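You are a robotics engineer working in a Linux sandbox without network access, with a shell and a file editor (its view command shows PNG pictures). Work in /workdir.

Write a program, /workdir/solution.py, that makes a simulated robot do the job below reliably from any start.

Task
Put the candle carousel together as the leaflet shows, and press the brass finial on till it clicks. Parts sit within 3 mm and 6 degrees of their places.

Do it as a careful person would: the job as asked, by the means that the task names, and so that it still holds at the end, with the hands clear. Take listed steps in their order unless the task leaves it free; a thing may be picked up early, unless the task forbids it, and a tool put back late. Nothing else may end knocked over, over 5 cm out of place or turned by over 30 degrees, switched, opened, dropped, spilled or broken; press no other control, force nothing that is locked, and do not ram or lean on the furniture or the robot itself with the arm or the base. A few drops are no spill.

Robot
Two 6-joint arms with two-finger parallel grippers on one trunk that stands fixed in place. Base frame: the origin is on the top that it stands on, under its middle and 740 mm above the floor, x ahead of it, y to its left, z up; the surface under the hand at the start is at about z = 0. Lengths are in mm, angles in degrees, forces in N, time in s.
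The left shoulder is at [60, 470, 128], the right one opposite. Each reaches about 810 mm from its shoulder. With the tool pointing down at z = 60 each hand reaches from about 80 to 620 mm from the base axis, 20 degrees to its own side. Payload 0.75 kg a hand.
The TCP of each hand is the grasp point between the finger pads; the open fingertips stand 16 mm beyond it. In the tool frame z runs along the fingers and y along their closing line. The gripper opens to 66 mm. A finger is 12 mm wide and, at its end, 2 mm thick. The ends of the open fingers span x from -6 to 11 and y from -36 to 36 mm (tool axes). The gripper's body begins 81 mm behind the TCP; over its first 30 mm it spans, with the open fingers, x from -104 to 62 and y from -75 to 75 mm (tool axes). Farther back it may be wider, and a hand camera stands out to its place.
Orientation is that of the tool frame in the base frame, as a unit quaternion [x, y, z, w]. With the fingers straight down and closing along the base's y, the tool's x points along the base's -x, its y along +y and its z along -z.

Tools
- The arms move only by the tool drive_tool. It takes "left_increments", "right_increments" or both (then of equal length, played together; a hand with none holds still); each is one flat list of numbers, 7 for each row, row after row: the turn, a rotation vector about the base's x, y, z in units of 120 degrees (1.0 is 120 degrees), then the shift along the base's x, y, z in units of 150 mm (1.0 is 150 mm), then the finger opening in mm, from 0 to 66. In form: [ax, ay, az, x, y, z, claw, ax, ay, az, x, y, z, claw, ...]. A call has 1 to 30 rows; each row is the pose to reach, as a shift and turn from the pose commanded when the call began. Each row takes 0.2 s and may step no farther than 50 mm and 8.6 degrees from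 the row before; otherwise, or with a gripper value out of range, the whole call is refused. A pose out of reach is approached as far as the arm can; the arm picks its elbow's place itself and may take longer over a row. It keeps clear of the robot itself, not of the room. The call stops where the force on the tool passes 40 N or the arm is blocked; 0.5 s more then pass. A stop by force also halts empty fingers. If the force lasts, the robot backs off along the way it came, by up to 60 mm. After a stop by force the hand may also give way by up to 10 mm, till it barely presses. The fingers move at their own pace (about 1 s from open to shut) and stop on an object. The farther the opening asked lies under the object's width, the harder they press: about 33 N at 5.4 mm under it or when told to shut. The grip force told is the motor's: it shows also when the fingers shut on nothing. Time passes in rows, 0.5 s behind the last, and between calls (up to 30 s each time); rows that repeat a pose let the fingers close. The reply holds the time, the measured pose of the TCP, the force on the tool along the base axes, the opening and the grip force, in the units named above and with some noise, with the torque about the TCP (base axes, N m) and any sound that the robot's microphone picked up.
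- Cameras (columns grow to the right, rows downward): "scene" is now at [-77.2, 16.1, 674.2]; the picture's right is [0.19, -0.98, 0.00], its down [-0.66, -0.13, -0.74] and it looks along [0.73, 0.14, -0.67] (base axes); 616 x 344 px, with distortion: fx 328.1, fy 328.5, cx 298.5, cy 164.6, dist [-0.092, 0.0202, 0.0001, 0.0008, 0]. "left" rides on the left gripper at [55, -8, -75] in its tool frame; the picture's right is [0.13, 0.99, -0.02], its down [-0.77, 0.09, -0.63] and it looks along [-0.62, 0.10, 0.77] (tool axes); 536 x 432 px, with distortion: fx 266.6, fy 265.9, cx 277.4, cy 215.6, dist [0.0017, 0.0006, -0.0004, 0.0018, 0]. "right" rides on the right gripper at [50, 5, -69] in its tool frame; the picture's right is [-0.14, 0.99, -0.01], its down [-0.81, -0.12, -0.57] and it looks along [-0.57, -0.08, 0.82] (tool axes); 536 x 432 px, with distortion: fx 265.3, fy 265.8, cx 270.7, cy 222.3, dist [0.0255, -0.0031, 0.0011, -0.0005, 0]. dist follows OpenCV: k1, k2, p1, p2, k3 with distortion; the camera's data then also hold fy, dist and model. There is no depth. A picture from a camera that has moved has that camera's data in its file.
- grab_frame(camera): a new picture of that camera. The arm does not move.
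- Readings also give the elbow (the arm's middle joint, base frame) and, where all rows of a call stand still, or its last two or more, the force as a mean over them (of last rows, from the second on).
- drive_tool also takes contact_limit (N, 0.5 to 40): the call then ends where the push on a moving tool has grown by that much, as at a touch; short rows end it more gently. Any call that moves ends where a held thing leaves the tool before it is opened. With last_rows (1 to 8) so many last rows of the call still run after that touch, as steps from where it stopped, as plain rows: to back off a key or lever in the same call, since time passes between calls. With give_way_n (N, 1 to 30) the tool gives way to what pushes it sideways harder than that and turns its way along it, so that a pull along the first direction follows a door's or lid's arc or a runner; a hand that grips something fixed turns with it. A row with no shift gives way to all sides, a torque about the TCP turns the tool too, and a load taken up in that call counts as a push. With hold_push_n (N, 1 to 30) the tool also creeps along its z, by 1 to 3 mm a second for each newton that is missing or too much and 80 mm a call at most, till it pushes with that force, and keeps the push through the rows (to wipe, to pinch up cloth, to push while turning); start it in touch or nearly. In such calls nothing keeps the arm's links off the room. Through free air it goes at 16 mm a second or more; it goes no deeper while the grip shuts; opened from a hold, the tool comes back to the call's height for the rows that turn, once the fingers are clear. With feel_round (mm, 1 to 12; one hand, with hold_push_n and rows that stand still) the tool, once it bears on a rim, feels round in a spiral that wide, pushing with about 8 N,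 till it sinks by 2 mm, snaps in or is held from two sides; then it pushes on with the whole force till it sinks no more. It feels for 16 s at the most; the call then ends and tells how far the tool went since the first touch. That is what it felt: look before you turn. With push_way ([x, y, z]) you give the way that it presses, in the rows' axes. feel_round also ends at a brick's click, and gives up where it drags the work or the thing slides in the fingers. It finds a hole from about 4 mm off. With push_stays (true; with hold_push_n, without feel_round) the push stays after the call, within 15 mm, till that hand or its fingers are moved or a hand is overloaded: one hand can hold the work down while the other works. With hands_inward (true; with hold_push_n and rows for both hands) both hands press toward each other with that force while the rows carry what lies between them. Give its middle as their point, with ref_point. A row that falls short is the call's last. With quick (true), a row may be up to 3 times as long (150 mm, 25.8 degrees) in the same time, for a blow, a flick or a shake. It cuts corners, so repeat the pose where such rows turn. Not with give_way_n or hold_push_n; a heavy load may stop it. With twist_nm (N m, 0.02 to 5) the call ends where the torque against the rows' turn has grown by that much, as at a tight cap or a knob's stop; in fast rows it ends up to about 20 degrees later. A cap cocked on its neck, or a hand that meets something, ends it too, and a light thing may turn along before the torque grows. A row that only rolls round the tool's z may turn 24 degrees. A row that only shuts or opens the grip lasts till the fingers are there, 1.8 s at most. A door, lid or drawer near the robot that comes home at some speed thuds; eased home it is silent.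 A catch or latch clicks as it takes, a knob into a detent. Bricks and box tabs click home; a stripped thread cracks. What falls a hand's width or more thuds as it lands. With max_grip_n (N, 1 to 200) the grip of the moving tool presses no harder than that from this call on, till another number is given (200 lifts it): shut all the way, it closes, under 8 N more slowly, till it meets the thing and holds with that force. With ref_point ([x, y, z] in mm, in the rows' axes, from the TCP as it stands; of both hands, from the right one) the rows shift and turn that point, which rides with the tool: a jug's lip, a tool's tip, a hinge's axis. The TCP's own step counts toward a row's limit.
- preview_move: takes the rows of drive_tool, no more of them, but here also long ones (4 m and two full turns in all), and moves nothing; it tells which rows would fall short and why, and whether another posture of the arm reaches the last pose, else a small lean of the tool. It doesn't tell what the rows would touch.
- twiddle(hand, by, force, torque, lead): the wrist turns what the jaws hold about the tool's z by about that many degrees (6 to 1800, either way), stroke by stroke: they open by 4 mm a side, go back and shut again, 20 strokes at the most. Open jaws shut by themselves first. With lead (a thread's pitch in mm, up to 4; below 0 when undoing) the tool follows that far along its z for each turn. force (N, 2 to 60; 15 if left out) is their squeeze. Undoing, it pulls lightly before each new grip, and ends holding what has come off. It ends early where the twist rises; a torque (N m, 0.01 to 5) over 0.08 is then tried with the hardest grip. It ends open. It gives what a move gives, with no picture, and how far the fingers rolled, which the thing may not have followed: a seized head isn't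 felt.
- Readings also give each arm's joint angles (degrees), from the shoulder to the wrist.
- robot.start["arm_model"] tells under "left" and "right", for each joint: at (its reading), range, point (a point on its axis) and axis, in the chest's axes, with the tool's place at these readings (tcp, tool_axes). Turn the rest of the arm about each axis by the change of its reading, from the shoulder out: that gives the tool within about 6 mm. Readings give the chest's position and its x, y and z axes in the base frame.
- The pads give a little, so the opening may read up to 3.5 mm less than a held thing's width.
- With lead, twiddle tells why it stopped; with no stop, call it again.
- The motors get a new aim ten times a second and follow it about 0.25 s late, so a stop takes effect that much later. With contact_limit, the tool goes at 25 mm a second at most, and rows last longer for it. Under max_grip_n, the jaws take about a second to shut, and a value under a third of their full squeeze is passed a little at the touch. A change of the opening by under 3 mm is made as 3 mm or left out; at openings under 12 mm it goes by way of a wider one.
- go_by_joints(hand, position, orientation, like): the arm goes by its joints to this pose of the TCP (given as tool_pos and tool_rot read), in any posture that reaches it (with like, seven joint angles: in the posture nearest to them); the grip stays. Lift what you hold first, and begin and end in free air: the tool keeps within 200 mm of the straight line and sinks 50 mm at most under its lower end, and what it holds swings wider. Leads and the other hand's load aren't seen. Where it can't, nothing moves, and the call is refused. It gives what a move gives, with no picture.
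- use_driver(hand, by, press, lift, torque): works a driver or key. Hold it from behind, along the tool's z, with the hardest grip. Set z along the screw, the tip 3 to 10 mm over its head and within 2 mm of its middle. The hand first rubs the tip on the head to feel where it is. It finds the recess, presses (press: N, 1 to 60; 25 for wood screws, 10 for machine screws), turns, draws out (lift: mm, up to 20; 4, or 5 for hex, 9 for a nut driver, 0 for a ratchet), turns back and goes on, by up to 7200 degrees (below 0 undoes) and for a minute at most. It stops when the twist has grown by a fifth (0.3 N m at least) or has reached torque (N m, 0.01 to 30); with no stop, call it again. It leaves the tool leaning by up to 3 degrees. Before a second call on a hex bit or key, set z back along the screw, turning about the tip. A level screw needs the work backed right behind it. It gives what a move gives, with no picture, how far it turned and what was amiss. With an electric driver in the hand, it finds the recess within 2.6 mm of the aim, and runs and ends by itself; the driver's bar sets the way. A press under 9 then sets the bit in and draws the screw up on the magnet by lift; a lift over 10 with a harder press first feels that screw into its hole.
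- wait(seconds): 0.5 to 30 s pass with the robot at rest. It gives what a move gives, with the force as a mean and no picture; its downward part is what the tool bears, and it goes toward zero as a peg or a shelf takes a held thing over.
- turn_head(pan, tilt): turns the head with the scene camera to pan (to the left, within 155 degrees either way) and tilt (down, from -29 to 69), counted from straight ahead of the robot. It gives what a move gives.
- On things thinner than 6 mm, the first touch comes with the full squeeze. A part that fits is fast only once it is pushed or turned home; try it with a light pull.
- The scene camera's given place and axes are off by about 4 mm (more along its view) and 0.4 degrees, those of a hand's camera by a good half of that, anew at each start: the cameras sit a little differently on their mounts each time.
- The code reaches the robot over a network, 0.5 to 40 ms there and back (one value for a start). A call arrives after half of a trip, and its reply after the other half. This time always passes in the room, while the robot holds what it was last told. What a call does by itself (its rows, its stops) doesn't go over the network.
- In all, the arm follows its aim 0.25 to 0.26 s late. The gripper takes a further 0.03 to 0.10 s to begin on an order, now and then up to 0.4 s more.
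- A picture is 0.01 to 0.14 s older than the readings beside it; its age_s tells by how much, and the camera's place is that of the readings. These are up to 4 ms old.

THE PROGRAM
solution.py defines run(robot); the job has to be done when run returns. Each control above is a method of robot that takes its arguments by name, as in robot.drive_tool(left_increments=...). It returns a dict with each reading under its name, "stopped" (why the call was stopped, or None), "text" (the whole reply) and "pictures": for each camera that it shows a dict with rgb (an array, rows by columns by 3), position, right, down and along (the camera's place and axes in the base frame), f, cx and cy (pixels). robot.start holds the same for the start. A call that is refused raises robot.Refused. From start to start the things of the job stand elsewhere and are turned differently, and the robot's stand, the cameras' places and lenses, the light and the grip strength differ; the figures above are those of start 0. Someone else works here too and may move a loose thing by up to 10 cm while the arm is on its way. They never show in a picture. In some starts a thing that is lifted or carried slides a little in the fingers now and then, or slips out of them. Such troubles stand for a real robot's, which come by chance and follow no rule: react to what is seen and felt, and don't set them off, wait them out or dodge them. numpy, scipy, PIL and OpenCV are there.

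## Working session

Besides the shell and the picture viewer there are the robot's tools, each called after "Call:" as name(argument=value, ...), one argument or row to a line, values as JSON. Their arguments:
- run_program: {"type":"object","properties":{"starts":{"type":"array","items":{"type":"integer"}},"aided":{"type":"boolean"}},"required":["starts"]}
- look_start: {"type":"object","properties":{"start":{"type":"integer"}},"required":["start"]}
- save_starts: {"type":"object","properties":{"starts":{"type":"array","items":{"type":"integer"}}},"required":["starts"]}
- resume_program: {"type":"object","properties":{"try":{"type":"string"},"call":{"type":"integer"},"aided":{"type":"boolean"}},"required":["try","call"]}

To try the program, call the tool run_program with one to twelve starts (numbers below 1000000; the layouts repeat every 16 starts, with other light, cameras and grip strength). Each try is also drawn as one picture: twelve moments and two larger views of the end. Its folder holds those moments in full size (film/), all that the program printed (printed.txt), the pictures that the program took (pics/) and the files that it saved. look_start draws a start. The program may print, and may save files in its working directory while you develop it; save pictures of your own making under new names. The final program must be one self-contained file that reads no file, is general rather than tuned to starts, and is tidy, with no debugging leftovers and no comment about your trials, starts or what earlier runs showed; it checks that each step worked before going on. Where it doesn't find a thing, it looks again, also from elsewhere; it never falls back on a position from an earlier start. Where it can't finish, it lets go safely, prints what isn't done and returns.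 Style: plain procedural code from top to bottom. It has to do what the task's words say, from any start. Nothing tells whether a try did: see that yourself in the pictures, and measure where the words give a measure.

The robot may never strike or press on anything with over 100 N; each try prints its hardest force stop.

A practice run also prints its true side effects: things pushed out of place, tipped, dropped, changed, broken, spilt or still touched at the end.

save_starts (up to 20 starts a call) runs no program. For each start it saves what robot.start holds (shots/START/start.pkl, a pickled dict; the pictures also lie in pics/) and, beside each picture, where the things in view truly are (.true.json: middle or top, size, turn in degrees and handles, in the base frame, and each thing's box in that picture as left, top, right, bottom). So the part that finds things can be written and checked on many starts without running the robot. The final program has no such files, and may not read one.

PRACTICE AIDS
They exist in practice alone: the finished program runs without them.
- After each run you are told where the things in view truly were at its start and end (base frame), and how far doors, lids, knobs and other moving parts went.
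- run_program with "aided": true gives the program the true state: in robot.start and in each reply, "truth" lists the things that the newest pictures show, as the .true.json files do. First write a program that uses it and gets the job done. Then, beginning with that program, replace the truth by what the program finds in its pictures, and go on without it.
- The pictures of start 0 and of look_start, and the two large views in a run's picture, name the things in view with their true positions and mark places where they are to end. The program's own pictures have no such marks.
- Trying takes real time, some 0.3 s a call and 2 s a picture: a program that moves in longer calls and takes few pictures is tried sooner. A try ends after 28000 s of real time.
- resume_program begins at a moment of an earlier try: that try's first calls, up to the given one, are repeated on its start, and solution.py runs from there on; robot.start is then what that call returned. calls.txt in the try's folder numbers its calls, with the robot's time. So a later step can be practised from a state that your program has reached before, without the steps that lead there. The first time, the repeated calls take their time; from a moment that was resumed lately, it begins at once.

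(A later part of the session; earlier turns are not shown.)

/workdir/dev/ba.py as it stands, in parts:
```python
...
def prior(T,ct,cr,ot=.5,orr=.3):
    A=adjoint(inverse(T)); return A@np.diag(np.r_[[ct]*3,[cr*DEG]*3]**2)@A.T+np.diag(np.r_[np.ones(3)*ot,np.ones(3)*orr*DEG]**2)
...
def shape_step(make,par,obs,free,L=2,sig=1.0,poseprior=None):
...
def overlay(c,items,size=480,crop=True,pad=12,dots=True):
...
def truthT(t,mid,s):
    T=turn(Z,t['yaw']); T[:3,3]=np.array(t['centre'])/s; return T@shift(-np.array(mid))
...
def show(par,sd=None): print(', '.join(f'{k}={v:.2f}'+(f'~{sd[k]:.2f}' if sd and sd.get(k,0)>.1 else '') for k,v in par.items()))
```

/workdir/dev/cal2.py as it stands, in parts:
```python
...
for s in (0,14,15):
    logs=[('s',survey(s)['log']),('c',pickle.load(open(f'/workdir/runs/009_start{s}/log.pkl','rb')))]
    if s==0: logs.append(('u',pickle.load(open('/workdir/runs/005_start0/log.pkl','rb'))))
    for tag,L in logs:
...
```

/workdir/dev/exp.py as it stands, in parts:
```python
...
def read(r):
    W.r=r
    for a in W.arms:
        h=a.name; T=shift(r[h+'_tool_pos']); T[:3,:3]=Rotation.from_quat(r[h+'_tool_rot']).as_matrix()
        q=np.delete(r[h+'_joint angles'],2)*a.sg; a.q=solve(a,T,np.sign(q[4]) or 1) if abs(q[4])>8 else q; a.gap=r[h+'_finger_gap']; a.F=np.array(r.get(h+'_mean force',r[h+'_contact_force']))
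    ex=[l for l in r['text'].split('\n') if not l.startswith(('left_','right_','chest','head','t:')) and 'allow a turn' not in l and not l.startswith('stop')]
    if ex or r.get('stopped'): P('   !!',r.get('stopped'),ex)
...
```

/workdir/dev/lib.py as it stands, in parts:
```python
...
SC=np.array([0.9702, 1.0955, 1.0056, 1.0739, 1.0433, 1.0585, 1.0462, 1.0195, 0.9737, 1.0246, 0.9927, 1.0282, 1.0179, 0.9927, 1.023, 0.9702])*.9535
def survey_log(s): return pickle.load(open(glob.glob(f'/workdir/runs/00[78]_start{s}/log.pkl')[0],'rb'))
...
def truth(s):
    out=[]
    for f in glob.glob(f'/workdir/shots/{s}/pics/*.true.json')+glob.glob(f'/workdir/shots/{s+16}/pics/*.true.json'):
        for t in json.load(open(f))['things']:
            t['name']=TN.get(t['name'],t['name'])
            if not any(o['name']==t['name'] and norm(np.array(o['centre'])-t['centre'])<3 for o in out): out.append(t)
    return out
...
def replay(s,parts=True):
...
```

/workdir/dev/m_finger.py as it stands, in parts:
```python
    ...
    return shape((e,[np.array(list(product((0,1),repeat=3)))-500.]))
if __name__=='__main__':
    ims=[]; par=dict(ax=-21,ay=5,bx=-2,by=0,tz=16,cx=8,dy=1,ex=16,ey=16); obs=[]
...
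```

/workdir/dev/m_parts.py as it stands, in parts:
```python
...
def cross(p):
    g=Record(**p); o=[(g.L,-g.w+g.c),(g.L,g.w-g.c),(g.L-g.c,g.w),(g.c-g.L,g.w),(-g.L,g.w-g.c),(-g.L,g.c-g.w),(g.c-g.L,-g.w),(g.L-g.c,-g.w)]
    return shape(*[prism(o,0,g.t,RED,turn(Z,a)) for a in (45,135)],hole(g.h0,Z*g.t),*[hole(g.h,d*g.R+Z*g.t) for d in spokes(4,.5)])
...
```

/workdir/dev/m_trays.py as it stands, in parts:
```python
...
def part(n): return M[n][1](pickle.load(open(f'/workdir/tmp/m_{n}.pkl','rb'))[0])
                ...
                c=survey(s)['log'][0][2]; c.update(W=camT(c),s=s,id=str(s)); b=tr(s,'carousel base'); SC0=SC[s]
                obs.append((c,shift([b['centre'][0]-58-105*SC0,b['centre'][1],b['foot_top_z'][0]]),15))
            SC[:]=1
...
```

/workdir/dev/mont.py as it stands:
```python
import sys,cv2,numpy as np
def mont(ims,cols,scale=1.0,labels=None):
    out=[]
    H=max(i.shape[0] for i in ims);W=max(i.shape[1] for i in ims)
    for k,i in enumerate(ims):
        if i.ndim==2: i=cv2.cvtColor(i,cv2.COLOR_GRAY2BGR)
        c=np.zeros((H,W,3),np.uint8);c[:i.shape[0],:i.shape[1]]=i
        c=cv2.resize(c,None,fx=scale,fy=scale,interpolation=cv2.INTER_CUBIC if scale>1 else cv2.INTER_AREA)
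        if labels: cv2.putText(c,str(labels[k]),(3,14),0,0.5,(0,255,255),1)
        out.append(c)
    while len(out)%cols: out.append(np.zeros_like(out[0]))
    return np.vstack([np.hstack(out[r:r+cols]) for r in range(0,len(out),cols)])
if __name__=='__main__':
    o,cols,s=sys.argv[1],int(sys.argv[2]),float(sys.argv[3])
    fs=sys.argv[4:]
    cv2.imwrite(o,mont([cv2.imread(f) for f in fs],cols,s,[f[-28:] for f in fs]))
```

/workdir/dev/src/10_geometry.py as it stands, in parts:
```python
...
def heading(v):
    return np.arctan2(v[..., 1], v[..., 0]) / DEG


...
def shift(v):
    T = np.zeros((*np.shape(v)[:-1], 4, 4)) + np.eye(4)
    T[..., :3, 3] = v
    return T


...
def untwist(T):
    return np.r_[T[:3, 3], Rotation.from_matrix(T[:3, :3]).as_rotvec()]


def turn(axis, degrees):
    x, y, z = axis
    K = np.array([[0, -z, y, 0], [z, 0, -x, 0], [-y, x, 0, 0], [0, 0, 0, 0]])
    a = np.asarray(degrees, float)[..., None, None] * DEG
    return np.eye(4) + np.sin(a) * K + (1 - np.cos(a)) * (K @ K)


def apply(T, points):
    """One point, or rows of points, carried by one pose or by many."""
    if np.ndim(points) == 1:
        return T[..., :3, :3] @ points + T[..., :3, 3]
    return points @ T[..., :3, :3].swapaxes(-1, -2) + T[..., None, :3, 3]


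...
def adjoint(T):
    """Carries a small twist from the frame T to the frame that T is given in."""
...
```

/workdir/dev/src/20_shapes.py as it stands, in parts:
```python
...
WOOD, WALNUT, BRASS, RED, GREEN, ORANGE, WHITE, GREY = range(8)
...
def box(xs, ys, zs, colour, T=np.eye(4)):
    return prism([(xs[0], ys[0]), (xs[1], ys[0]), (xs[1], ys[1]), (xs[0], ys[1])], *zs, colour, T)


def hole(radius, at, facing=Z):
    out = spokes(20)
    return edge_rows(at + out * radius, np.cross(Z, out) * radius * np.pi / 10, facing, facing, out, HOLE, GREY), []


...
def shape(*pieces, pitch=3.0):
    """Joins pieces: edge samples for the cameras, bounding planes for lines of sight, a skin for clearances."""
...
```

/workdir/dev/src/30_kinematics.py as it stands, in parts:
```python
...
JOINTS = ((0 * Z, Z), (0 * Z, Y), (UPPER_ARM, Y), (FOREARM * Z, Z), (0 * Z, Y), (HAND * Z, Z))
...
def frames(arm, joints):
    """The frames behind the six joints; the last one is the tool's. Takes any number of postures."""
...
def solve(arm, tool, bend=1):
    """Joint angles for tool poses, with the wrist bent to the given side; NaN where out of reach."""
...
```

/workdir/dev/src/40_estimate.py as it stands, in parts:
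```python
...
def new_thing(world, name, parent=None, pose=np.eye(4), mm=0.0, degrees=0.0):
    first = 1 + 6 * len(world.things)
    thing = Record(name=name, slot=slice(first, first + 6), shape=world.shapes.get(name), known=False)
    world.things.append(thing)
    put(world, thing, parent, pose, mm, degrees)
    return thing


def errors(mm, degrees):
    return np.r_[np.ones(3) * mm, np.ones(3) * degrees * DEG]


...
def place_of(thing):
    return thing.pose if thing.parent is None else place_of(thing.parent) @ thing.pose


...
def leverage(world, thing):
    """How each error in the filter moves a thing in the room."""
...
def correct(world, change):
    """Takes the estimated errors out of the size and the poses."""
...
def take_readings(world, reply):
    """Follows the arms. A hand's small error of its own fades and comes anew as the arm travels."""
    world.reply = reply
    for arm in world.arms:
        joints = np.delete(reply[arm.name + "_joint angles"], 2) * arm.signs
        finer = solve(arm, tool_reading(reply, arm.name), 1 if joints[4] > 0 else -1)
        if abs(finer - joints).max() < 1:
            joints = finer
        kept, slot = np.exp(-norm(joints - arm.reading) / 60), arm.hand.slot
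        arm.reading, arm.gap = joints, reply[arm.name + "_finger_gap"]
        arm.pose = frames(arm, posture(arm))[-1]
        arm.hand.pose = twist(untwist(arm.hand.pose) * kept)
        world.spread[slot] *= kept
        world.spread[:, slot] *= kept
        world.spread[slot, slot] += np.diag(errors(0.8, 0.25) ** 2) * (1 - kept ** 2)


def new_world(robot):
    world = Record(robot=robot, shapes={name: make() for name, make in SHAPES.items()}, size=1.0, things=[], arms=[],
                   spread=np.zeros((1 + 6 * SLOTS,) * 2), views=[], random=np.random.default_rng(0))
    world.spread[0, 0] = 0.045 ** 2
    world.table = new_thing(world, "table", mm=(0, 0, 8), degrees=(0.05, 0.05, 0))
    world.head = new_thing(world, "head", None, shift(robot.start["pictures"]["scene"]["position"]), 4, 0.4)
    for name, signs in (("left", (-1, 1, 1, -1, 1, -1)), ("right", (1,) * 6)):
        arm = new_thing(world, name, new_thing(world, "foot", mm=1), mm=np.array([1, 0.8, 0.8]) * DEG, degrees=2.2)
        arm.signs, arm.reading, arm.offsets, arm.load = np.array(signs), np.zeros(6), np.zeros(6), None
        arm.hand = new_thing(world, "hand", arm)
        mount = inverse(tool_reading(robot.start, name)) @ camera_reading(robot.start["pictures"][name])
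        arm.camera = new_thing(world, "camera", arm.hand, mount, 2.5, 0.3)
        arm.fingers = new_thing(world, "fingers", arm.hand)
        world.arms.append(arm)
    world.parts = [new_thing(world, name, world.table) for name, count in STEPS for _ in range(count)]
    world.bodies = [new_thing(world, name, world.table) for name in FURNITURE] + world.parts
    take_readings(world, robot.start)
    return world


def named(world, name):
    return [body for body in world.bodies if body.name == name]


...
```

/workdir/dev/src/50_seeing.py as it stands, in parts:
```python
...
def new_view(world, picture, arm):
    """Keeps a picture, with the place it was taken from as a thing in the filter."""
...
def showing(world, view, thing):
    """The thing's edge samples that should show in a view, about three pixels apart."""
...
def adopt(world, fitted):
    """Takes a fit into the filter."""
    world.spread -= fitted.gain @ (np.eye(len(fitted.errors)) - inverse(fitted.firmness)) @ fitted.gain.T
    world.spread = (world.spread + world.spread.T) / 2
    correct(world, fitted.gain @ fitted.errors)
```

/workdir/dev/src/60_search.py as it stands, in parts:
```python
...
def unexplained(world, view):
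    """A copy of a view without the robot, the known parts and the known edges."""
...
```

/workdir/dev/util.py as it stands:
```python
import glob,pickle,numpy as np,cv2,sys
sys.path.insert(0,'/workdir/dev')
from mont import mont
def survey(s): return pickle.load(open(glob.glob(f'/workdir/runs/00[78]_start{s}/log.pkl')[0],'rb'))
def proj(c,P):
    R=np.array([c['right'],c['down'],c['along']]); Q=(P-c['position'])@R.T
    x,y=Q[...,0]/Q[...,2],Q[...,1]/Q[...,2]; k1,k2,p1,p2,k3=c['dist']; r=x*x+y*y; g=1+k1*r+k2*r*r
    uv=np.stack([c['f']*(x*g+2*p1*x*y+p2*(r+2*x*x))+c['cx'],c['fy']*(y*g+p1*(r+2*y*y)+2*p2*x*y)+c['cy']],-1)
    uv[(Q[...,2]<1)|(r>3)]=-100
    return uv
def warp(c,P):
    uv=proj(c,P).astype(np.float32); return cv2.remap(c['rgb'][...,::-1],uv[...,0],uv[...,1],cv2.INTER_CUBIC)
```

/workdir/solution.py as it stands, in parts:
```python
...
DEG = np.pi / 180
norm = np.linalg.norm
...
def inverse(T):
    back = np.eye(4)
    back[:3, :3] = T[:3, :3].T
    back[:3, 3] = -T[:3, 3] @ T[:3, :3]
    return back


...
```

View /workdir/tmp/a.png

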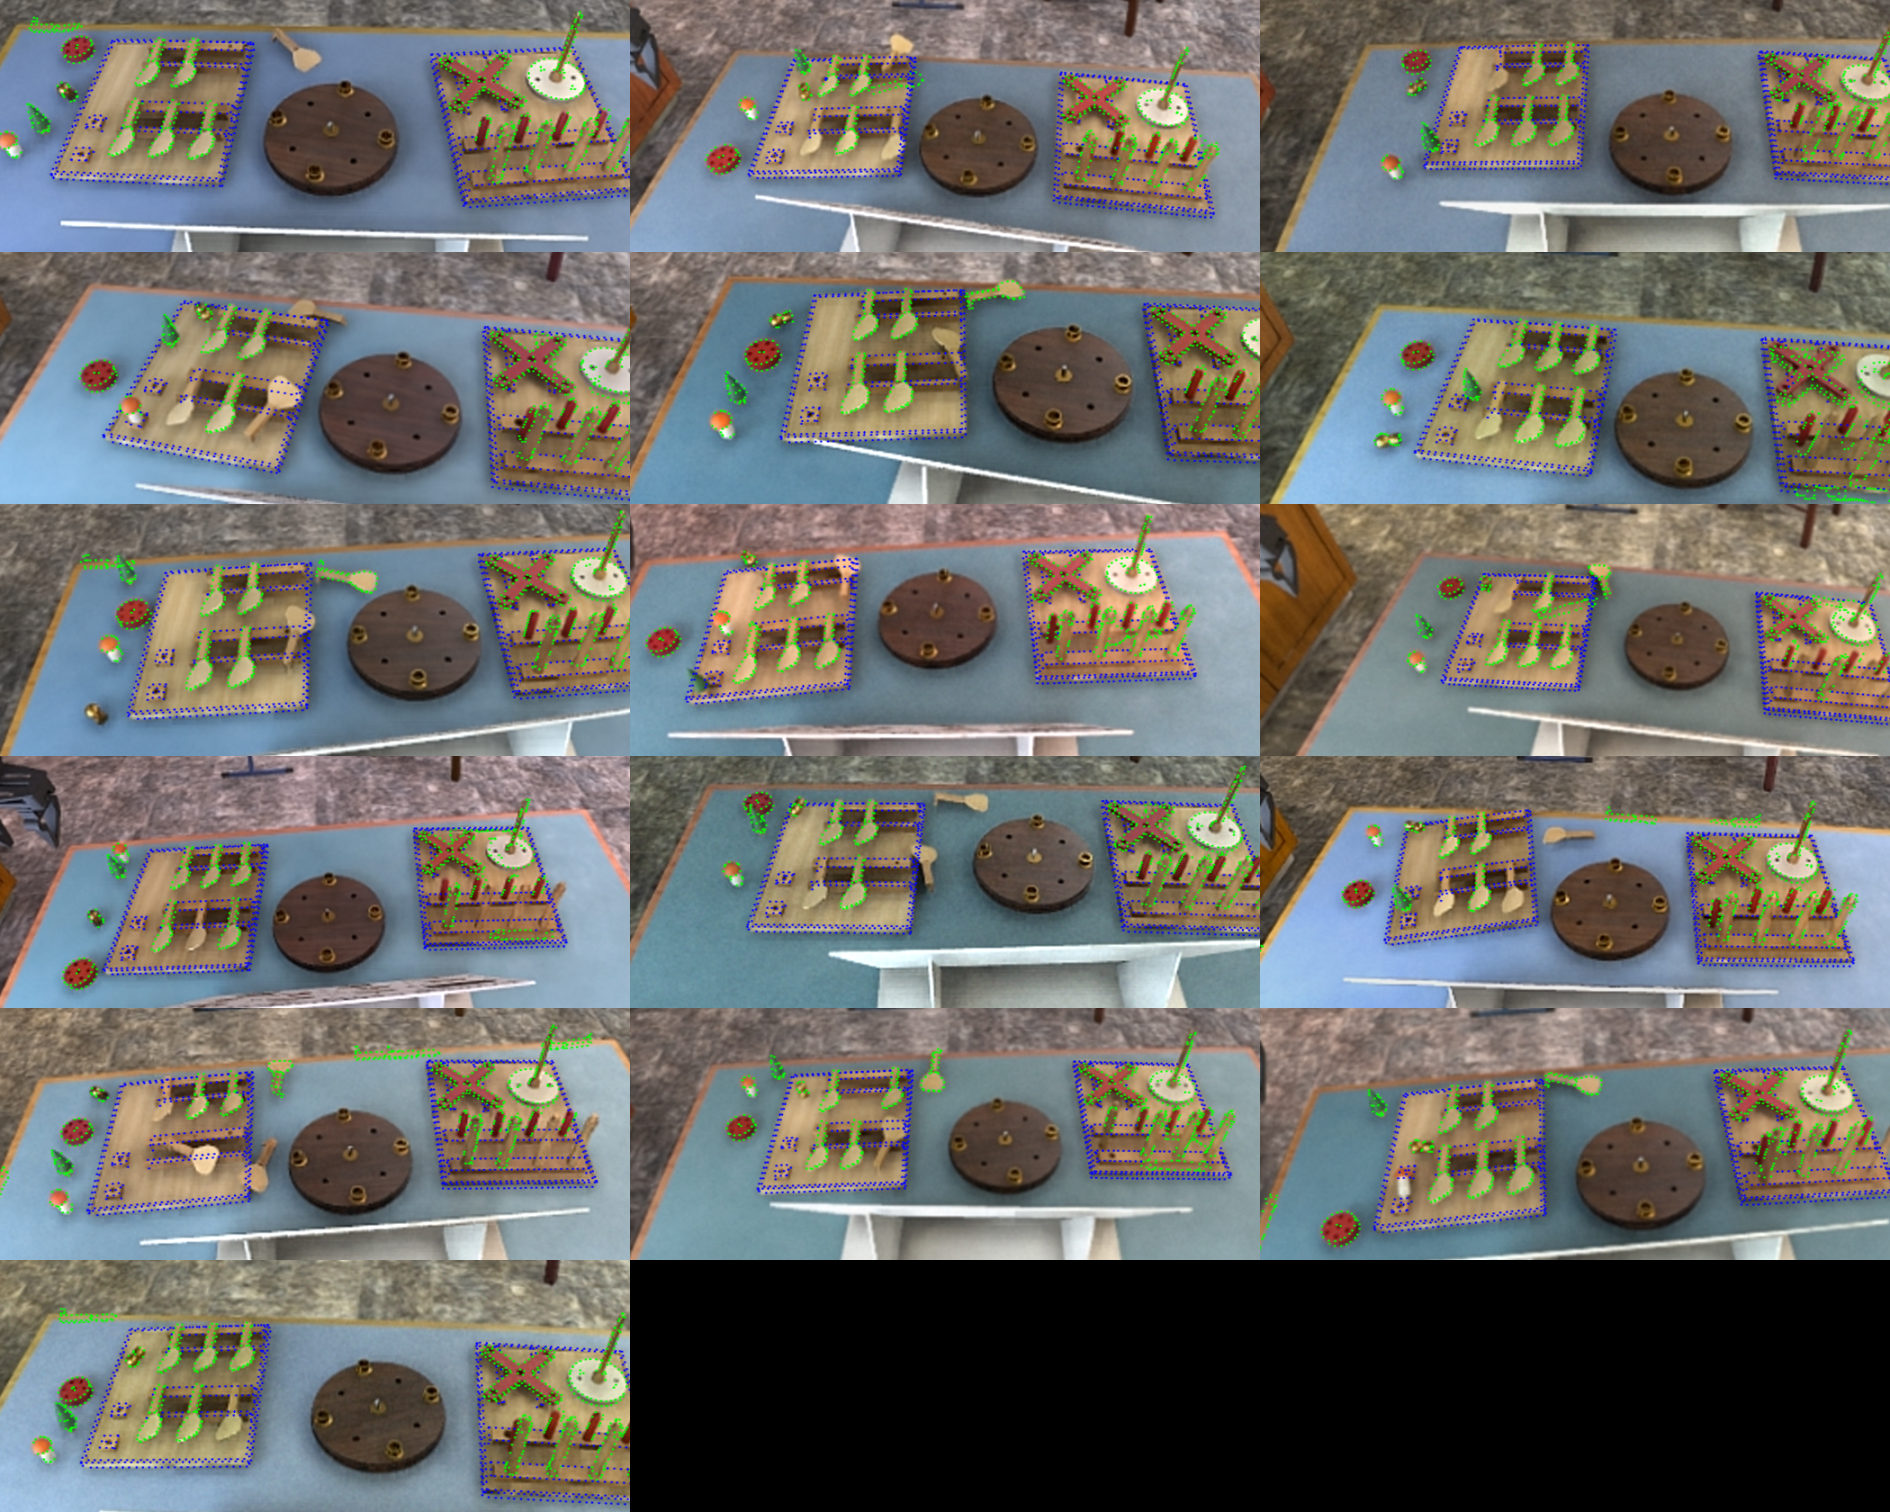

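```bash
cd /workdir
cat > tmp/v.py <<'E'
import sys; sys.path.insert(0,'dev')
from m_trays import *
ims=[]
for i in ('0u7','0u9','0l15','0l16','0u21','0l2'):
    c=VI[i]; ims.append(np.ascontiguousarray(np.clip(c['rgb'][::-1,::-1,::-1]*1.15,0,255).astype(np.uint8))[100:])
cv2.imwrite('tmp/a.png',mont(ims,3,1.15))
E
python tmp/v.py
```

```text
(no output)
```

View /workdir/tmp/a.png

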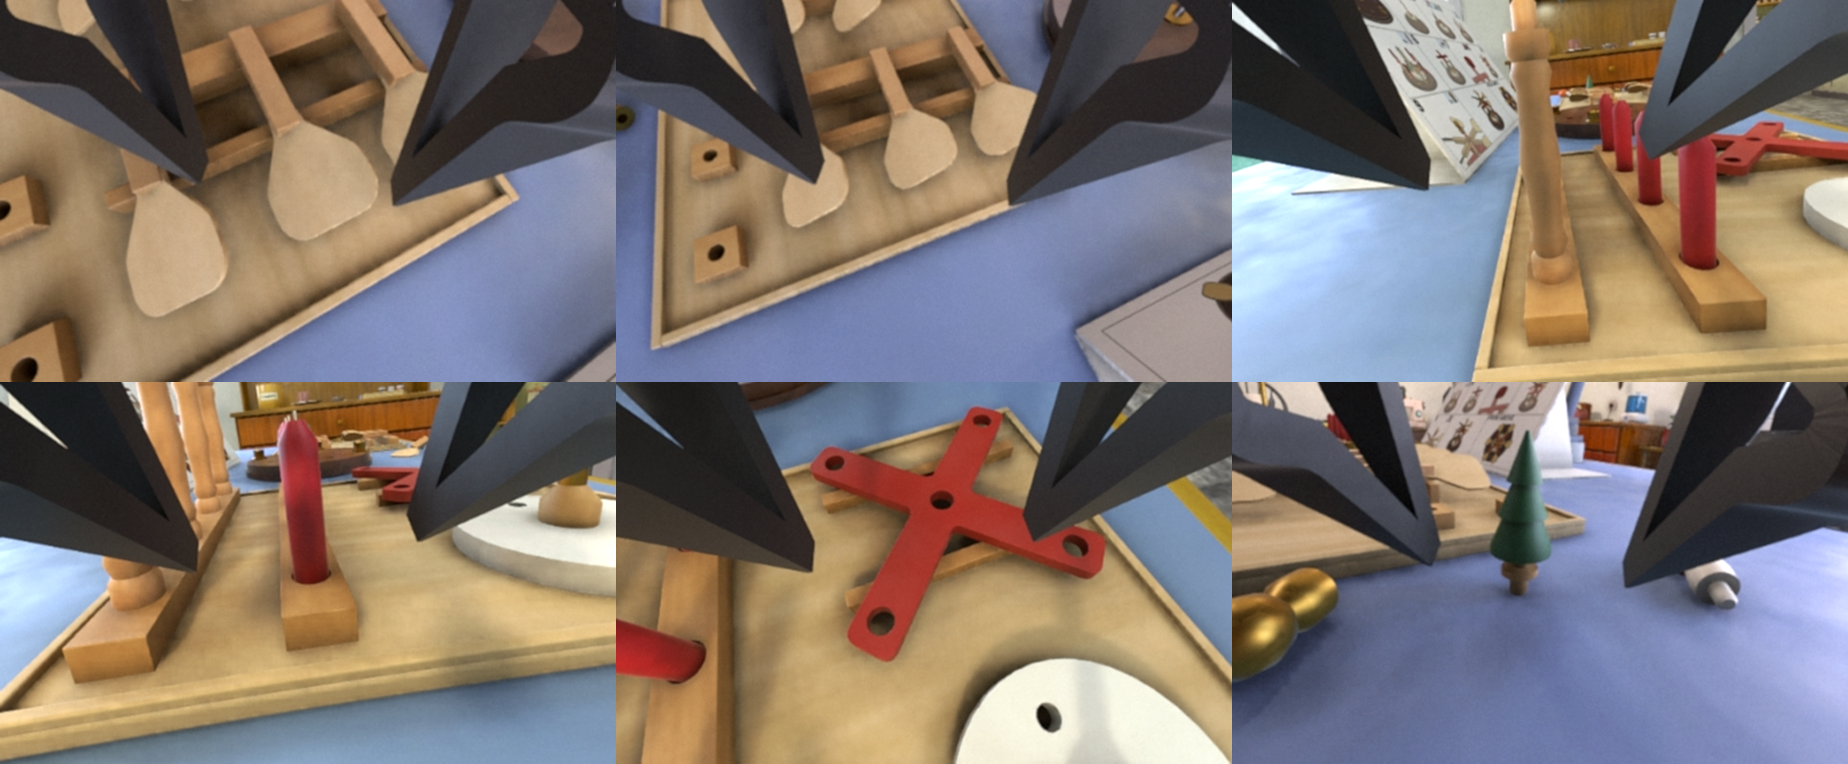

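```bash
cd /workdir && cat > dev/anchor.py <<'E'
# truth-anchored camera poses for all survey views -> tmp/anch.pkl
from lib import *
HT=dict(base=44,spindle=152,toadstool=53,tree=70,pillar=129,candle=71,cross=8,hub=16)
def anchored(s):
    d=survey_log(s); w=new_world(Record(start=d['start'])); tr=truth(s); tb=[t for t in tr if t['name']=='base'][0]; z0=tb['foot_top_z'][0]
    correct(w,np.r_[SC[s]-1,np.zeros(6*SLOTS)]); w.spread[0,0]=.0005**2; put(w,w.table,None,shift(Z*z0))
    for t in tr:
        if t['name'] in HT:
            b=[b for b in named(w,t['name']) if not b.known]
            if not b or abs(t['foot_top_z'][1]-t['foot_top_z'][0]-HT[t['name']]*SC[s])>3: continue
            b=b[0]; b.known=True; put(w,b,w.table,shift(np.array(t['centre'])-[0,0,z0+HT[b.name]/2*SC[s]])@turn(Z,t['yaw']+(45 if b.name=='cross' else 0)),.1,(.2,.2,1))
    for i in (0,8,9,15,16,3,4,5,6,7,11,12,13,14):
        e=d['log'][i]; take_readings(w,e[3]); arm={'left':w.arms[0],'right':w.arms[1]}.get(e[1]); v=new_view(w,e[2],arm); v.i=i
        for t in ([arm.fingers] if arm else [])+[b for b in w.bodies if b.known]:
            f=fit(w,t,[v])
            if f.quality>.5: adopt(w,f)
    return w
if __name__=='__main__':
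    O=[]
    for s in range(16):
        if s==5: continue
        w=anchored(s)
        for v in w.views:
            c=dict(v.picture); J=adjoint(inverse(place_of(v)))@leverage(w,v); S=J@w.spread@J.T
            for p in w.parts: p.k,p.known=p.known,False
            c.update(W=place_of(v),s=s,i=v.i,S=S,mask=unexplained(w,v).free<.5); O.append(c)
            for p in w.parts: p.known=p.k
        tr=truth(s); P=np.array([t['centre'] for t in tr if t['name']=='pillar']); 
        print(s,round(w.size/SC[s],4),*[np.r_[a.offsets,untwist(a.parent.pose)[:3]].round(1) for a in w.arms],(norm(np.diff(P,axis=0),axis=1)/SC[s]).round(1))
    pickle.dump(O,open('/workdir/tmp/anch.pkl','wb'))
E
python dev/anchor.py
```

```text
0 1.0012 [ 0.6 -0.2  0.2 -1.8 -1.2  0.8 -1.7  0.1 -0. ] [ 0.   0.2 -0.2 -0.1  0.4 -3.9  0.6  0.1 -0.1] [59.6 60.7 59.6]
1 1.0004 [-0.3 -0.3  0.2  0.1 -1.4  0.6 -1.5  1.  -0.3] [-0.9 -0.6  0.4  3.4 -2.  -1.  -2.4 -1.8 -0.1] [60.7 59.8 59.8]
2 1.0004 [-0.  -0.  -0.  -0.4 -0.9 -0.9 -2.   0.1 -0.3] [ 0.2  0.4 -0.2 -0.9  1.1  0.7  2.5  0.2  0.4] [59.5 60.6 59.5]
3 1.0012 [-0.1 -0.2  0.3  0.1 -0.  -1.   0.9  0.1 -0.5] [-0.7 -0.1  0.1  2.   0.4 -1.3  1.2 -1.3 -0.1] [60. 60. 60.]
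4 1.0008 [-0.4 -0.4  0.5  0.2 -2.2 -3.6 -3.5  0.8 -0.4] [-1.5  0.4 -0.3  3.9  2.  -2.   4.2 -3.2  0.3] [60.4 60.4 59.4]
6 1.0007 [-0.3 -0.4  0.6  0.  -2.  -0.3 -2.2  0.7 -0.1] [-0.8  0.2 -0.2  2.3  0.6 -1.4  1.3 -1.3  0.1] [59.3 60.3 60.4]
7 1.0007 [ 0.3 -0.1  0.2 -1.3 -0.5  3.7 -0.4  1.2  0. ] [ 0.1  0.  -0.   0.1 -0.5 -1.4 -0.7 -0.3 -0.3] [59.7 60.7 59.7]
8 1.0011 [-0.3 -0.6  0.5 -0.2 -1.8  1.9 -2.1  0.6 -0.5] [-0.3  0.2 -0.2  0.7  0.4 -0.5  0.4 -0.1  0.1] [59.7 60.7 59.7]
9 1.0007 [-0.5  0.7 -0.4  2.3  2.   0.7  3.9 -1.7 -0.3] [-0.3 -0.2  0.1  1.4 -1.4  5.1 -2.8 -0.5 -0. ] [60.4 60.4 59.4]
10 0.9999 [-0.1  0.4 -0.5  0.6  1.4  0.3  1.7 -0.5  0.1] [-1.1  0.5 -0.7  3.   1.7 -0.1  2.4 -1.9  0.3] [60.3 60.3 60.3]
11 1.0008 [-0.7  0.3 -0.2  2.1 -0.1  1.4 -0.4 -0.9  0.2] [-0.2  0.2 -0.2  0.3  1.3 -1.   2.8 -0.7 -0. ] [59.2 60.2 60.2]
12 1.0006 [-1.4  0.3 -0.3  4.1 -0.4 -4.4 -1.3 -1.9 -0.2] [ 0.8  0.3 -0.2 -2.4  0.3  0.8  1.1  0.9 -0. ] [59.8 59.8 60.8]
13 1.0007 [-0.4 -0.   0.   1.2  0.1 -0.1  0.2 -0.8 -0.4] [-0.5 -0.3  0.4  2.  -1.1 -5.4 -1.2 -1.4 -0.1] [60.2 59.2 77.2]
14 1.0003 [-0.   0.5 -0.5  0.7  2.   3.5  3.3 -0.4 -0.4] [-1.3 -0.  -0.1  3.9  0.9  0.2  1.6 -2.7  0.1] [59.6 60.6 59.6]
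15 1.0012 [ 1.2 -0.1  0.  -3.6  0.  -0.6  0.   1.5 -0.2] [-0.5 -0.1 -0.1  1.9 -0.2 -1.6 -0.5 -1.6  0.1] [59.6 59.6 60.7]
```

```bash
cd /workdir && cat > dev/armmodel.py <<'E'
from anchor import *
from multiprocessing import Pool
def job(s):
    w=anchored(s); L=[e for e in survey_log(s)['log'] if e[0] in('left','right','base')]; R=[]
    if s in(0,14,15): L+=[e for e in pickle.load(open(f'/workdir/runs/009_start{s}/log.pkl','rb'))['log'] if e[2] and e[0] in('cal','step')]
    if s==0: L+=[e for e in pickle.load(open('/workdir/runs/005_start0/log.pkl','rb')) if e[1]!='scene' and e[0]!='leaf']
    for e in L:
        take_readings(w,e[3]); arm=w.arms[e[1]=='right']; v=new_view(w,e[2],arm); n=0
        for rep in (0,1):
            if rep: put(w,v,w.table,v.pose,3,.7)
            for t in sorted([b for b in w.bodies if b.known],key=lambda b:-len(showing(w,v,b))):
                f=fit(w,t,[v])
                if f.quality>.5: adopt(w,f); n+=f.count*rep
        if n>100: R.append(dict(s=s,h=e[1],name=e[0],q=arm.reading,C=place_of(v),S=w.spread[v.slot,v.slot].copy(),arm=arm))
    for r in R: r['M']=r.pop('arm').camera.pose
    return R
if __name__=='__main__':
    R=sum(Pool(2).map(job,[s for s in range(16) if s!=5],1),[]); pickle.dump(R,open('/workdir/tmp/armm.pkl','wb')); print(len(R))
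E
python dev/armmodel.py; cat > tmp/v.py <<'E'
import sys; sys.path.insert(0,'dev')
from lib import *
from scipy.optimize import minimize
from scipy.linalg import block_diag
R=[r for r in pickle.load(open('tmp/armm.pkl','rb')) if r['name']!='step']; G={}
for r in R:
    ch=frames(Record(name=r['h']),r['q']); T=ch[-1]; A=adjoint(inverse(T)); ax=np.array([F[:3,:3]@a for F,(_,a) in zip(ch,JOINTS)])
    r['e']=untwist(inverse(T)@r['C']@inverse(r['M'])); B=adjoint(r['M']); r['N']=B@r['S']@B.T
    J=A@np.c_[np.cross(ch[:,:3,3],ax),ax].T*DEG; g=np.array([a@np.cross(apply(T,-Z*100)-F[:3,3],-Z) for a,F in zip(ax,ch)])/np.array([1,500,300,100,100,1])
    r['F']=dict(j0=J[:,:1],j12=J[:,1:3],j345=J[:,3:],footxy=A[:,:2],footz=A[:,2:3],footr=A[:,3:5]*DEG,hxy=np.eye(6)[:,:2],hz=np.eye(6)[:,2:3],hrot=np.eye(6)[:,3:]*DEG,wr_tcp=J[:,3:]*np.array([0,0,0,1,1,1])[:,None],wrot=np.r_[np.zeros((3,3)),T[:3,:3].T]*DEG,sag=(J*g)[:,1:3],sagw=(J*g)[:,3:5],play=(J*np.tanh(g*10))[:,3:5])
    r['J']=J; G.setdefault((r['s'],r['h']),[]).append(r)
names=list(R[0]['F'])+['nt','nr','nj','N']; D=[]
for k,g in G.items():
    K=[(lambda F:F@F.T)(np.vstack([r['F'][n] for r in g])) for n in R[0]['F']]+[np.diag(np.tile(errors(1,0)**2,len(g))),np.diag(np.tile(errors(0,1)**2,len(g))),block_diag(*[r['J']@r['J'].T for r in g]),block_diag(*[r['N'] for r in g])]
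    D.append((np.hstack([r['e'] for r in g]),np.array(K)))
def nll(x):
    v=np.exp(2*x); f=0; gr=0
    for e,K in D:
        S=np.tensordot(v,K,1); Si=inverse(S); a=Si@e; f+=.5*(e@a+np.linalg.slogdet(S)[1]); gr=gr+v*((Si-np.outer(a,a))*K).sum((1,2))
    return f,gr
r=minimize(nll,np.zeros(len(names))-.5,jac=True,method='L-BFGS-B',bounds=[(-5,3)]*len(names)); print(r.fun,dict(zip(names,np.exp(r.x).round(2).tolist())))
v=np.exp(2*r.x)
for (k,g),(e,K) in list(zip(G.items(),D)):
    if k[0] not in (0,4,9,12,14,15): continue
    a=np.linalg.solve(np.tensordot(v,K,1),e); print(k,*[f"{n}{(v[i]*np.vstack([r['F'][n] for r in g]).T@a).round(1)}" for i,n in enumerate(R[0]['F']) if v[i]>.02])
E
python tmp/v.py
```

```text
multiprocessing.pool.RemoteTraceback: 
"""
Traceback (most recent call last):
  File "/workdir/dev/armmodel.py", line 8, in job
    take_readings(w,e[3]); arm=w.arms[e[1]=='right']; v=new_view(w,e[2],arm); n=0
    ~~~~~~~~~~~~~^^^^^^^^
  File "/workdir/dev/src/40_estimate.py", line 96, in take_readings
    joints = np.delete(reply[arm.name + "_joint angles"], 2) * arm.signs
                       ~~~~~^^^^^^^^^^^^^^^^^^^^^^^^^^^^
KeyError: 'right_joint angles'
"""

The above exception was the direct cause of the following exception:

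Traceback (most recent call last):
  File "/workdir/dev/armmodel.py", line 18, in <module>
    R=sum(Pool(2).map(job,[s for s in range(16) if s!=5],1),[]); pickle.dump(R,open('/workdir/tmp/armm.pkl','wb')); print(len(R))
          ~~~~~~~~~~~^^^^^^^^^^^^^^^^^^^^^^^^^^^^^^^^^^^^^^
KeyError: 'right_joint angles'
Traceback (most recent call last):
  File "/workdir/tmp/v.py", line 5, in <module>
    R=[r for r in pickle.load(open('tmp/armm.pkl','rb')) if r['name']!='step']; G={}
                              ~~~~^^^^^^^^^^^^^^^^^^^^^
FileNotFoundError: [Errno 2] No such file or directory: 'tmp/armm.pkl'
```

```bash
cd /workdir && sed -i "s/        take_readings(w,e\[3\]); arm=w.arms\[e\[1\]=='right'\]/        take_readings(w,{**survey_log(s)['log'][0][3],**e[3]} if len(e[3])<16 else e[3]); arm=w.arms[e[1]=='right']/" dev/armmodel.py && python dev/armmodel.py 2>&1 | tail -3; python tmp/v.py 2>&1 | tail -20
```

```text
369
-5697.962975989697 {'j0': 0.61, 'j12': 0.27, 'j345': 1.9, 'footxy': 3.55, 'footz': 2.29, 'footr': 0.28, 'hxy': 0.07, 'hz': 0.17, 'hrot': 0.11, 'wr_tcp': 0.08, 'wrot': 0.16, 'sag': 0.01, 'sagw': 0.01, 'play': 0.01, 'nt': 0.09, 'nr': 0.05, 'nj': 0.01, 'N': 0.71}
(0, 'left') j0[0.7] j12[ 0.5 -0.1] j345[-1.9 -1.4  0.8] footxy[-3.8  0. ] footz[2.6] footr[-0.3 -0.3] hz[0.1] wrot[ 0.2 -0.1 -0.1]
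(0, 'right') j0[0.] j12[-0.   0.1] j345[-0.3  0.1 -3.8] footxy[-0.  1.] footz[2.2] footr[0.1 0.2] hz[0.2] wrot[-0.2 -0.2  0.2]
(4, 'left') j0[-0.1] j12[0.1 0.2] j345[ 0.2 -2.7 -3.4] footxy[-8.2  0.2] footz[1.6] footr[-0.1  0. ] hz[-0.] wrot[ 0.2 -0.1  0. ]
(4, 'right') j0[-1.] j12[-0.1  0.1] j345[ 3.9  2.2 -1.6] footxy[ 8.5 -4. ] footz[3.5] footr[0.4 0.2] hz[-0.] wrot[-0.1 -0.1  0. ]
(9, 'left') j0[-0.7] j12[ 0.5 -0.1] j345[2.3 2.1 0.4] footxy[ 8.7 -1.7] footz[-3.] footr[ 0.1 -0.6] hz[0.] wrot[ 0.4  0.1 -0.1]
(9, 'right') j0[-0.4] j12[ 0.3 -0.3] j345[ 1.3 -1.4  5.1] footxy[-5.6 -0.5] footz[1.7] footr[0.3 0. ] hz[0.] wrot[-0.1 -0.1 -0. ]
(12, 'left') j0[-1.3] j12[-0.  -0.2] j345[ 4.1 -0.7 -4.4] footxy[-3.3 -3. ] footz[-0.4] footr[0.1 0.4] hz[0.] wrot[ 0.3 -0.  -0.1]
(12, 'right') j0[0.8] j12[-0. -0.] j345[-2.4  0.4  0.8] footxy[1.8 2.2] footz[0.] footr[0.  0.2] hz[0.] wrot[ 0.  0. -0.]
(14, 'left') j0[-0.3] j12[ 0.1 -0.2] j345[0.9 2.3 3.3] footxy[ 7.1 -0.5] footz[-1.3] footr[ 0.  -0.1] hz[-0.] wrot[0.1 0.1 0.1]
(14, 'right') j0[-1.1] j12[ 0.2 -0.2] j345[3.9 1.  0.6] footxy[ 3.2 -3.4] footz[2.] footr[ 0.3 -0.1] hz[-0.1] wrot[-0.1 -0.1  0.1]
(15, 'left') j0[1.1] j12[ 0.3 -0.2] j345[-3.5  0.1 -0.8] footxy[0.7 2.3] footz[1.9] footr[-0.3 -0.2] hz[-0.1] wrot[ 0.1 -0.1 -0. ]
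(15, 'right') j0[-0.4] j12[-0.  -0.4] j345[ 1.7 -0.2 -1.5] footxy[-3.  -1.6] footz[2.7] footr[0.3 0.4] hz[0.1] wrot[-0.2 -0.1  0.1]
```

```bash
cd /workdir
python - <<'E'
p='/workdir/dev/src/40_estimate.py'; s=open(p).read()
s=s.replace('''        arm = new_thing(world, name, new_thing(world, "foot", mm=1), mm=np.array([1, 0.8, 0.8]) * DEG, degrees=2.2)
''','''        foot = new_thing(world, "foot", mm=(5, 3, 2.5), degrees=(0.3, 0.3, 0))
        arm = new_thing(world, name, foot, mm=np.array([0.8, 0.35, 0.35]) * DEG, degrees=2.3)
''').replace("errors(0.8, 0.25)","errors(0.3, 0.1)")
open(p,'w').write(s)
E
python dev/anchor.py | cut -c1-12 | tr '\n' ' '; cat > dev/m_trays2.py <<'E'
from m_trays import *
A=pickle.load(open('/workdir/tmp/anch.pkl','rb'))
def frame(g):
    x,y=(g.xa,g.xb),(g.ya,g.yb); z=(g.fl+.3,g.rh)
    return [box(x,y,(0,g.fl),WOOD),box((g.xa,g.xa+g.rw),y,z,WOOD),box((g.xb-g.rw,g.xb),y,z,WOOD),box(x,(g.ya,g.ya+g.rw),z,WOOD),box(x,(g.yb-g.rw,g.yb),z,WOOD)]
def right(p):
    g=Record(**p); f=g.fl+.3
    return shape(*frame(g),box((-g.pw,g.pw),(-g.pe,180+g.pe),(f,g.ph),WOOD),box((65-g.cw,65+g.cw),(-g.pe,180+g.pe),(f,g.ch),WOOD),*[box((190-g.ra,190+g.ra),(y-g.w,y+g.w),(f,g.h),WOOD) for y in (g.r1,g.r2)])
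def left(p):
    g=Record(**p); P=frame(g); f=g.fl+.3
    for x in (0,g.row): P+=[box((x-g.pw,x+g.pw),(-g.pe,g.pe),(f,g.ph),WOOD),box((x+g.sa,x+g.sb),(-g.pe,g.pe),(f,g.ph),WOOD)]
    for x in (g.b1,g.b2): P+=[box((x-g.bw,x+g.bw),(g.by-g.bw,g.by+g.bw),(f,g.bh),WOOD),hole(g.br,np.array([x,g.by,g.bh]))]
    return shape(*P)
SH={n:part(n) for n in ('pillar','candle','cross','spindle','vane')}; ims=[]
for name in ('right','left'):
    O=[]
    if name=='right':
        mk=right; par=dict(xa=-35,xb=269,ya=-38,yb=218,fl=8,rw=4,rh=12,pw=12,pe=26,ph=21,cw=12,ch=20,ra=62,w=3,h=18,r1=122,r2=182)
        loose=[('pillar',shift([0,60*k,9])) for k in range(4)]+[('candle',shift([65,60*k,8])) for k in range(4)]+[('spindle',shift([190,22,8])),('cross',shift([190,152,18]))]
    else:
        mk=left; par=dict(xa=-129,xb=171,ya=-88,yb=172,fl=8,rw=4,rh=12,row=145,pw=10,pe=82,ph=26,sa=-51,sb=-43,b1=-94,b2=-29,bw=12,by=134,bh=20,br=4.6)
        loose=[('vane',shift([x,y,26])@turn(Z,180)) for x in (0,145) for y in (-62,0,62) if (x,y)!=(145,-62)]
    sh=mk(par)
    for s in set(c['s'] for c in A):
        tt=truth(s); cs=[c for c in A if c['s']==s and c['i'] in((11,12,13,14) if name=='right' else (3,4,5,6))]
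        if name=='right':
            a,b=(np.array(tr(s,n)['centre']) for n in ('spindle turntable','top cross')); T=shift(a/SC[s])@turn(Z,heading(b-a)-90)@shift([-190,-22,-84])
        else:
            vs=[t for t in tt if t['name']=='carousel vane']
            if s not in(0,2,7,8,14,15,4,6,13): continue
            T=truthT(vs[1],(47.7,0,2.2),SC[s])@turn(Z,180)@shift(-Z*26)
        T[2,3]=tr(s,'carousel base')['foot_top_z'][0]/SC[s]
        for c in cs:
            T0=rel(c,T); S=prior(T0,.3,.08,np.array([1,1,.2]),np.array([.03,.03,.5])); T1,q,n=fit(c,sh,T0,S,[(SH[n],T0@P) for n,P in loose],co=False)
            O.append(dict(c=c,T=T1,T0=T0,S=S,occ=[(SH[n],T1@P) for n,P in loose]))
    for L in (3,3,2,2,2,2): r,sd=shape_step(mk,par,O,[k for k in par if k!='fl'],L,2)
    print(name,round(r,2)); show(par,sd); sh=mk(par); d=np.array([untwist(inverse(o['T0'])@o['T']) for o in O]); print(np.median(d,0),d.std(0))
    for o in O[1::len(O)//3][:3]: ims.append(overlay(o['c'],[(sh,o['T'],o['occ'])],520)[60:460])
    if name=='left':
        R={}
        for o in O:
            for n,P in loose:
                T,q,k=fit(o['c'],SH[n],o['T']@P,prior(o['T']@P,.1,.02,np.array([2,2,1]),np.array([.3,.3,2])),[(sh,o['T'])])
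                if q>.55 and k>60: R.setdefault(tuple(P[:2,3]),[]).append((inverse(o['T'])@T)[:3,3])
        for k,v in R.items(): print(len(v),np.median(v,0))
cv2.imwrite('/workdir/tmp/a.png',mont(ims,3))
E
python dev/m_trays2.py
```

```text
0 1.0012 [ 0 1 1.0003 [-0 2 1.0004 [ 0 3 1.0012 [-0 4 1.0009 [-0 6 1.0006 [-0 7 1.0007 [ 0 8 1.0012 [-0 9 1.0007 [-0 10 0.9999 [- 11 1.0005 [- 12 1.0007 [- 13 1.0007 [- 14 1.0005 [- 15 1.0011 [  right 0.4
xa=-33.93, xb=268.96, ya=-38.46, yb=220.35, fl=8.00, rw=4.18, rh=12.13, pw=11.93, pe=25.83, ph=21.06, cw=11.95, ch=21.32, ra=59.88, w=3.72, h=17.71, r1=122.84, r2=182.77
[-0.06 -0.84 -0.07 -0.    0.   -0.  ] [0.38 0.61 0.35 0.   0.   0.  ]
left 0.42
xa=-129.71, xb=172.25, ya=-91.67, yb=172.00, fl=8.00, rw=4.77, rh=8.41, row=144.87, pw=9.99, pe=83.63, ph=25.54, sa=-51.90, sb=-44.46, b1=-94.50, b2=-28.93, bw=12.11, by=133.96, bh=15.89~0.14, br=4.58~0.11
[ 0.53 -0.07  0.07  0.   -0.    0.  ] [0.39 0.97 0.48 0.   0.   0.01]
20 [-0.32  0.38 26.01]
21 [-0.47 62.17 25.99]
24 [144.82   0.34  25.88]
26 [144.73  62.04  25.78]
13 [ -0.23 -61.87  26.02]
```

View /workdir/tmp/a.png

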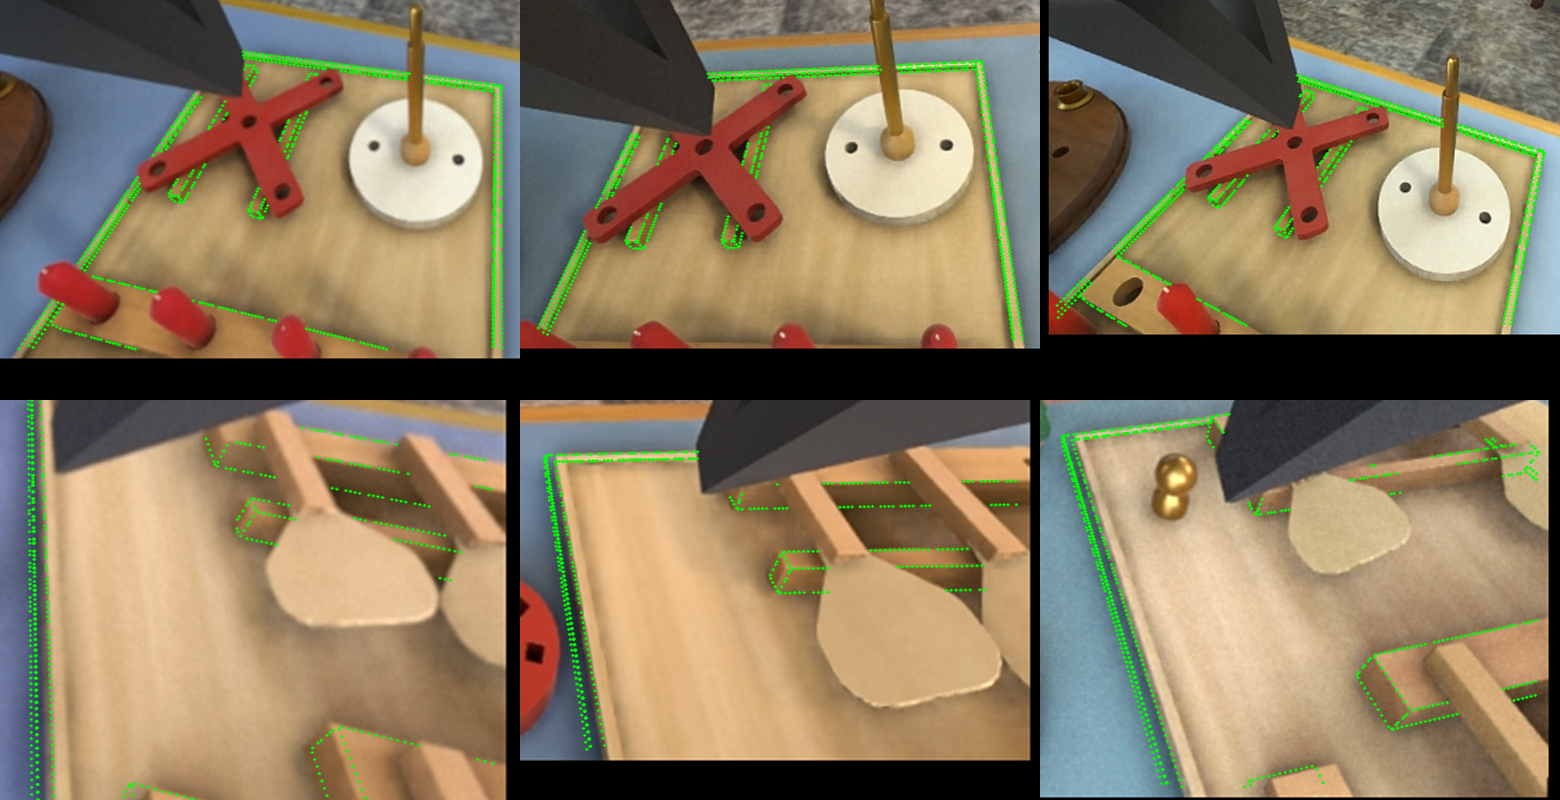

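```bash
cd /workdir && sed -i "s/for name in ('right','left')/for name in ('left',)/; s/ya=-88,yb=172/ya=-92,yb=164/; s/xb=171/xb=172/; s/bh=20/bh=18/; s/if k!='fl'/if k not in('fl','rh','rw')/" dev/m_trays2.py && python dev/m_trays2.py | head -3
```

```text
left 0.5
xa=-129.75, xb=170.62, ya=-92.00, yb=164.66, fl=8.00, rw=4.00, rh=12.00, row=144.80, pw=9.98, pe=83.36, ph=25.68, sa=-51.85, sb=-44.48, b1=-95.05, b2=-29.87, bw=11.97, by=135.06, bh=17.59~0.13, br=4.08
[ 0.45  0.5  -0.09  0.   -0.    0.  ] [0.35 1.04 0.59 0.   0.   0.01]
```

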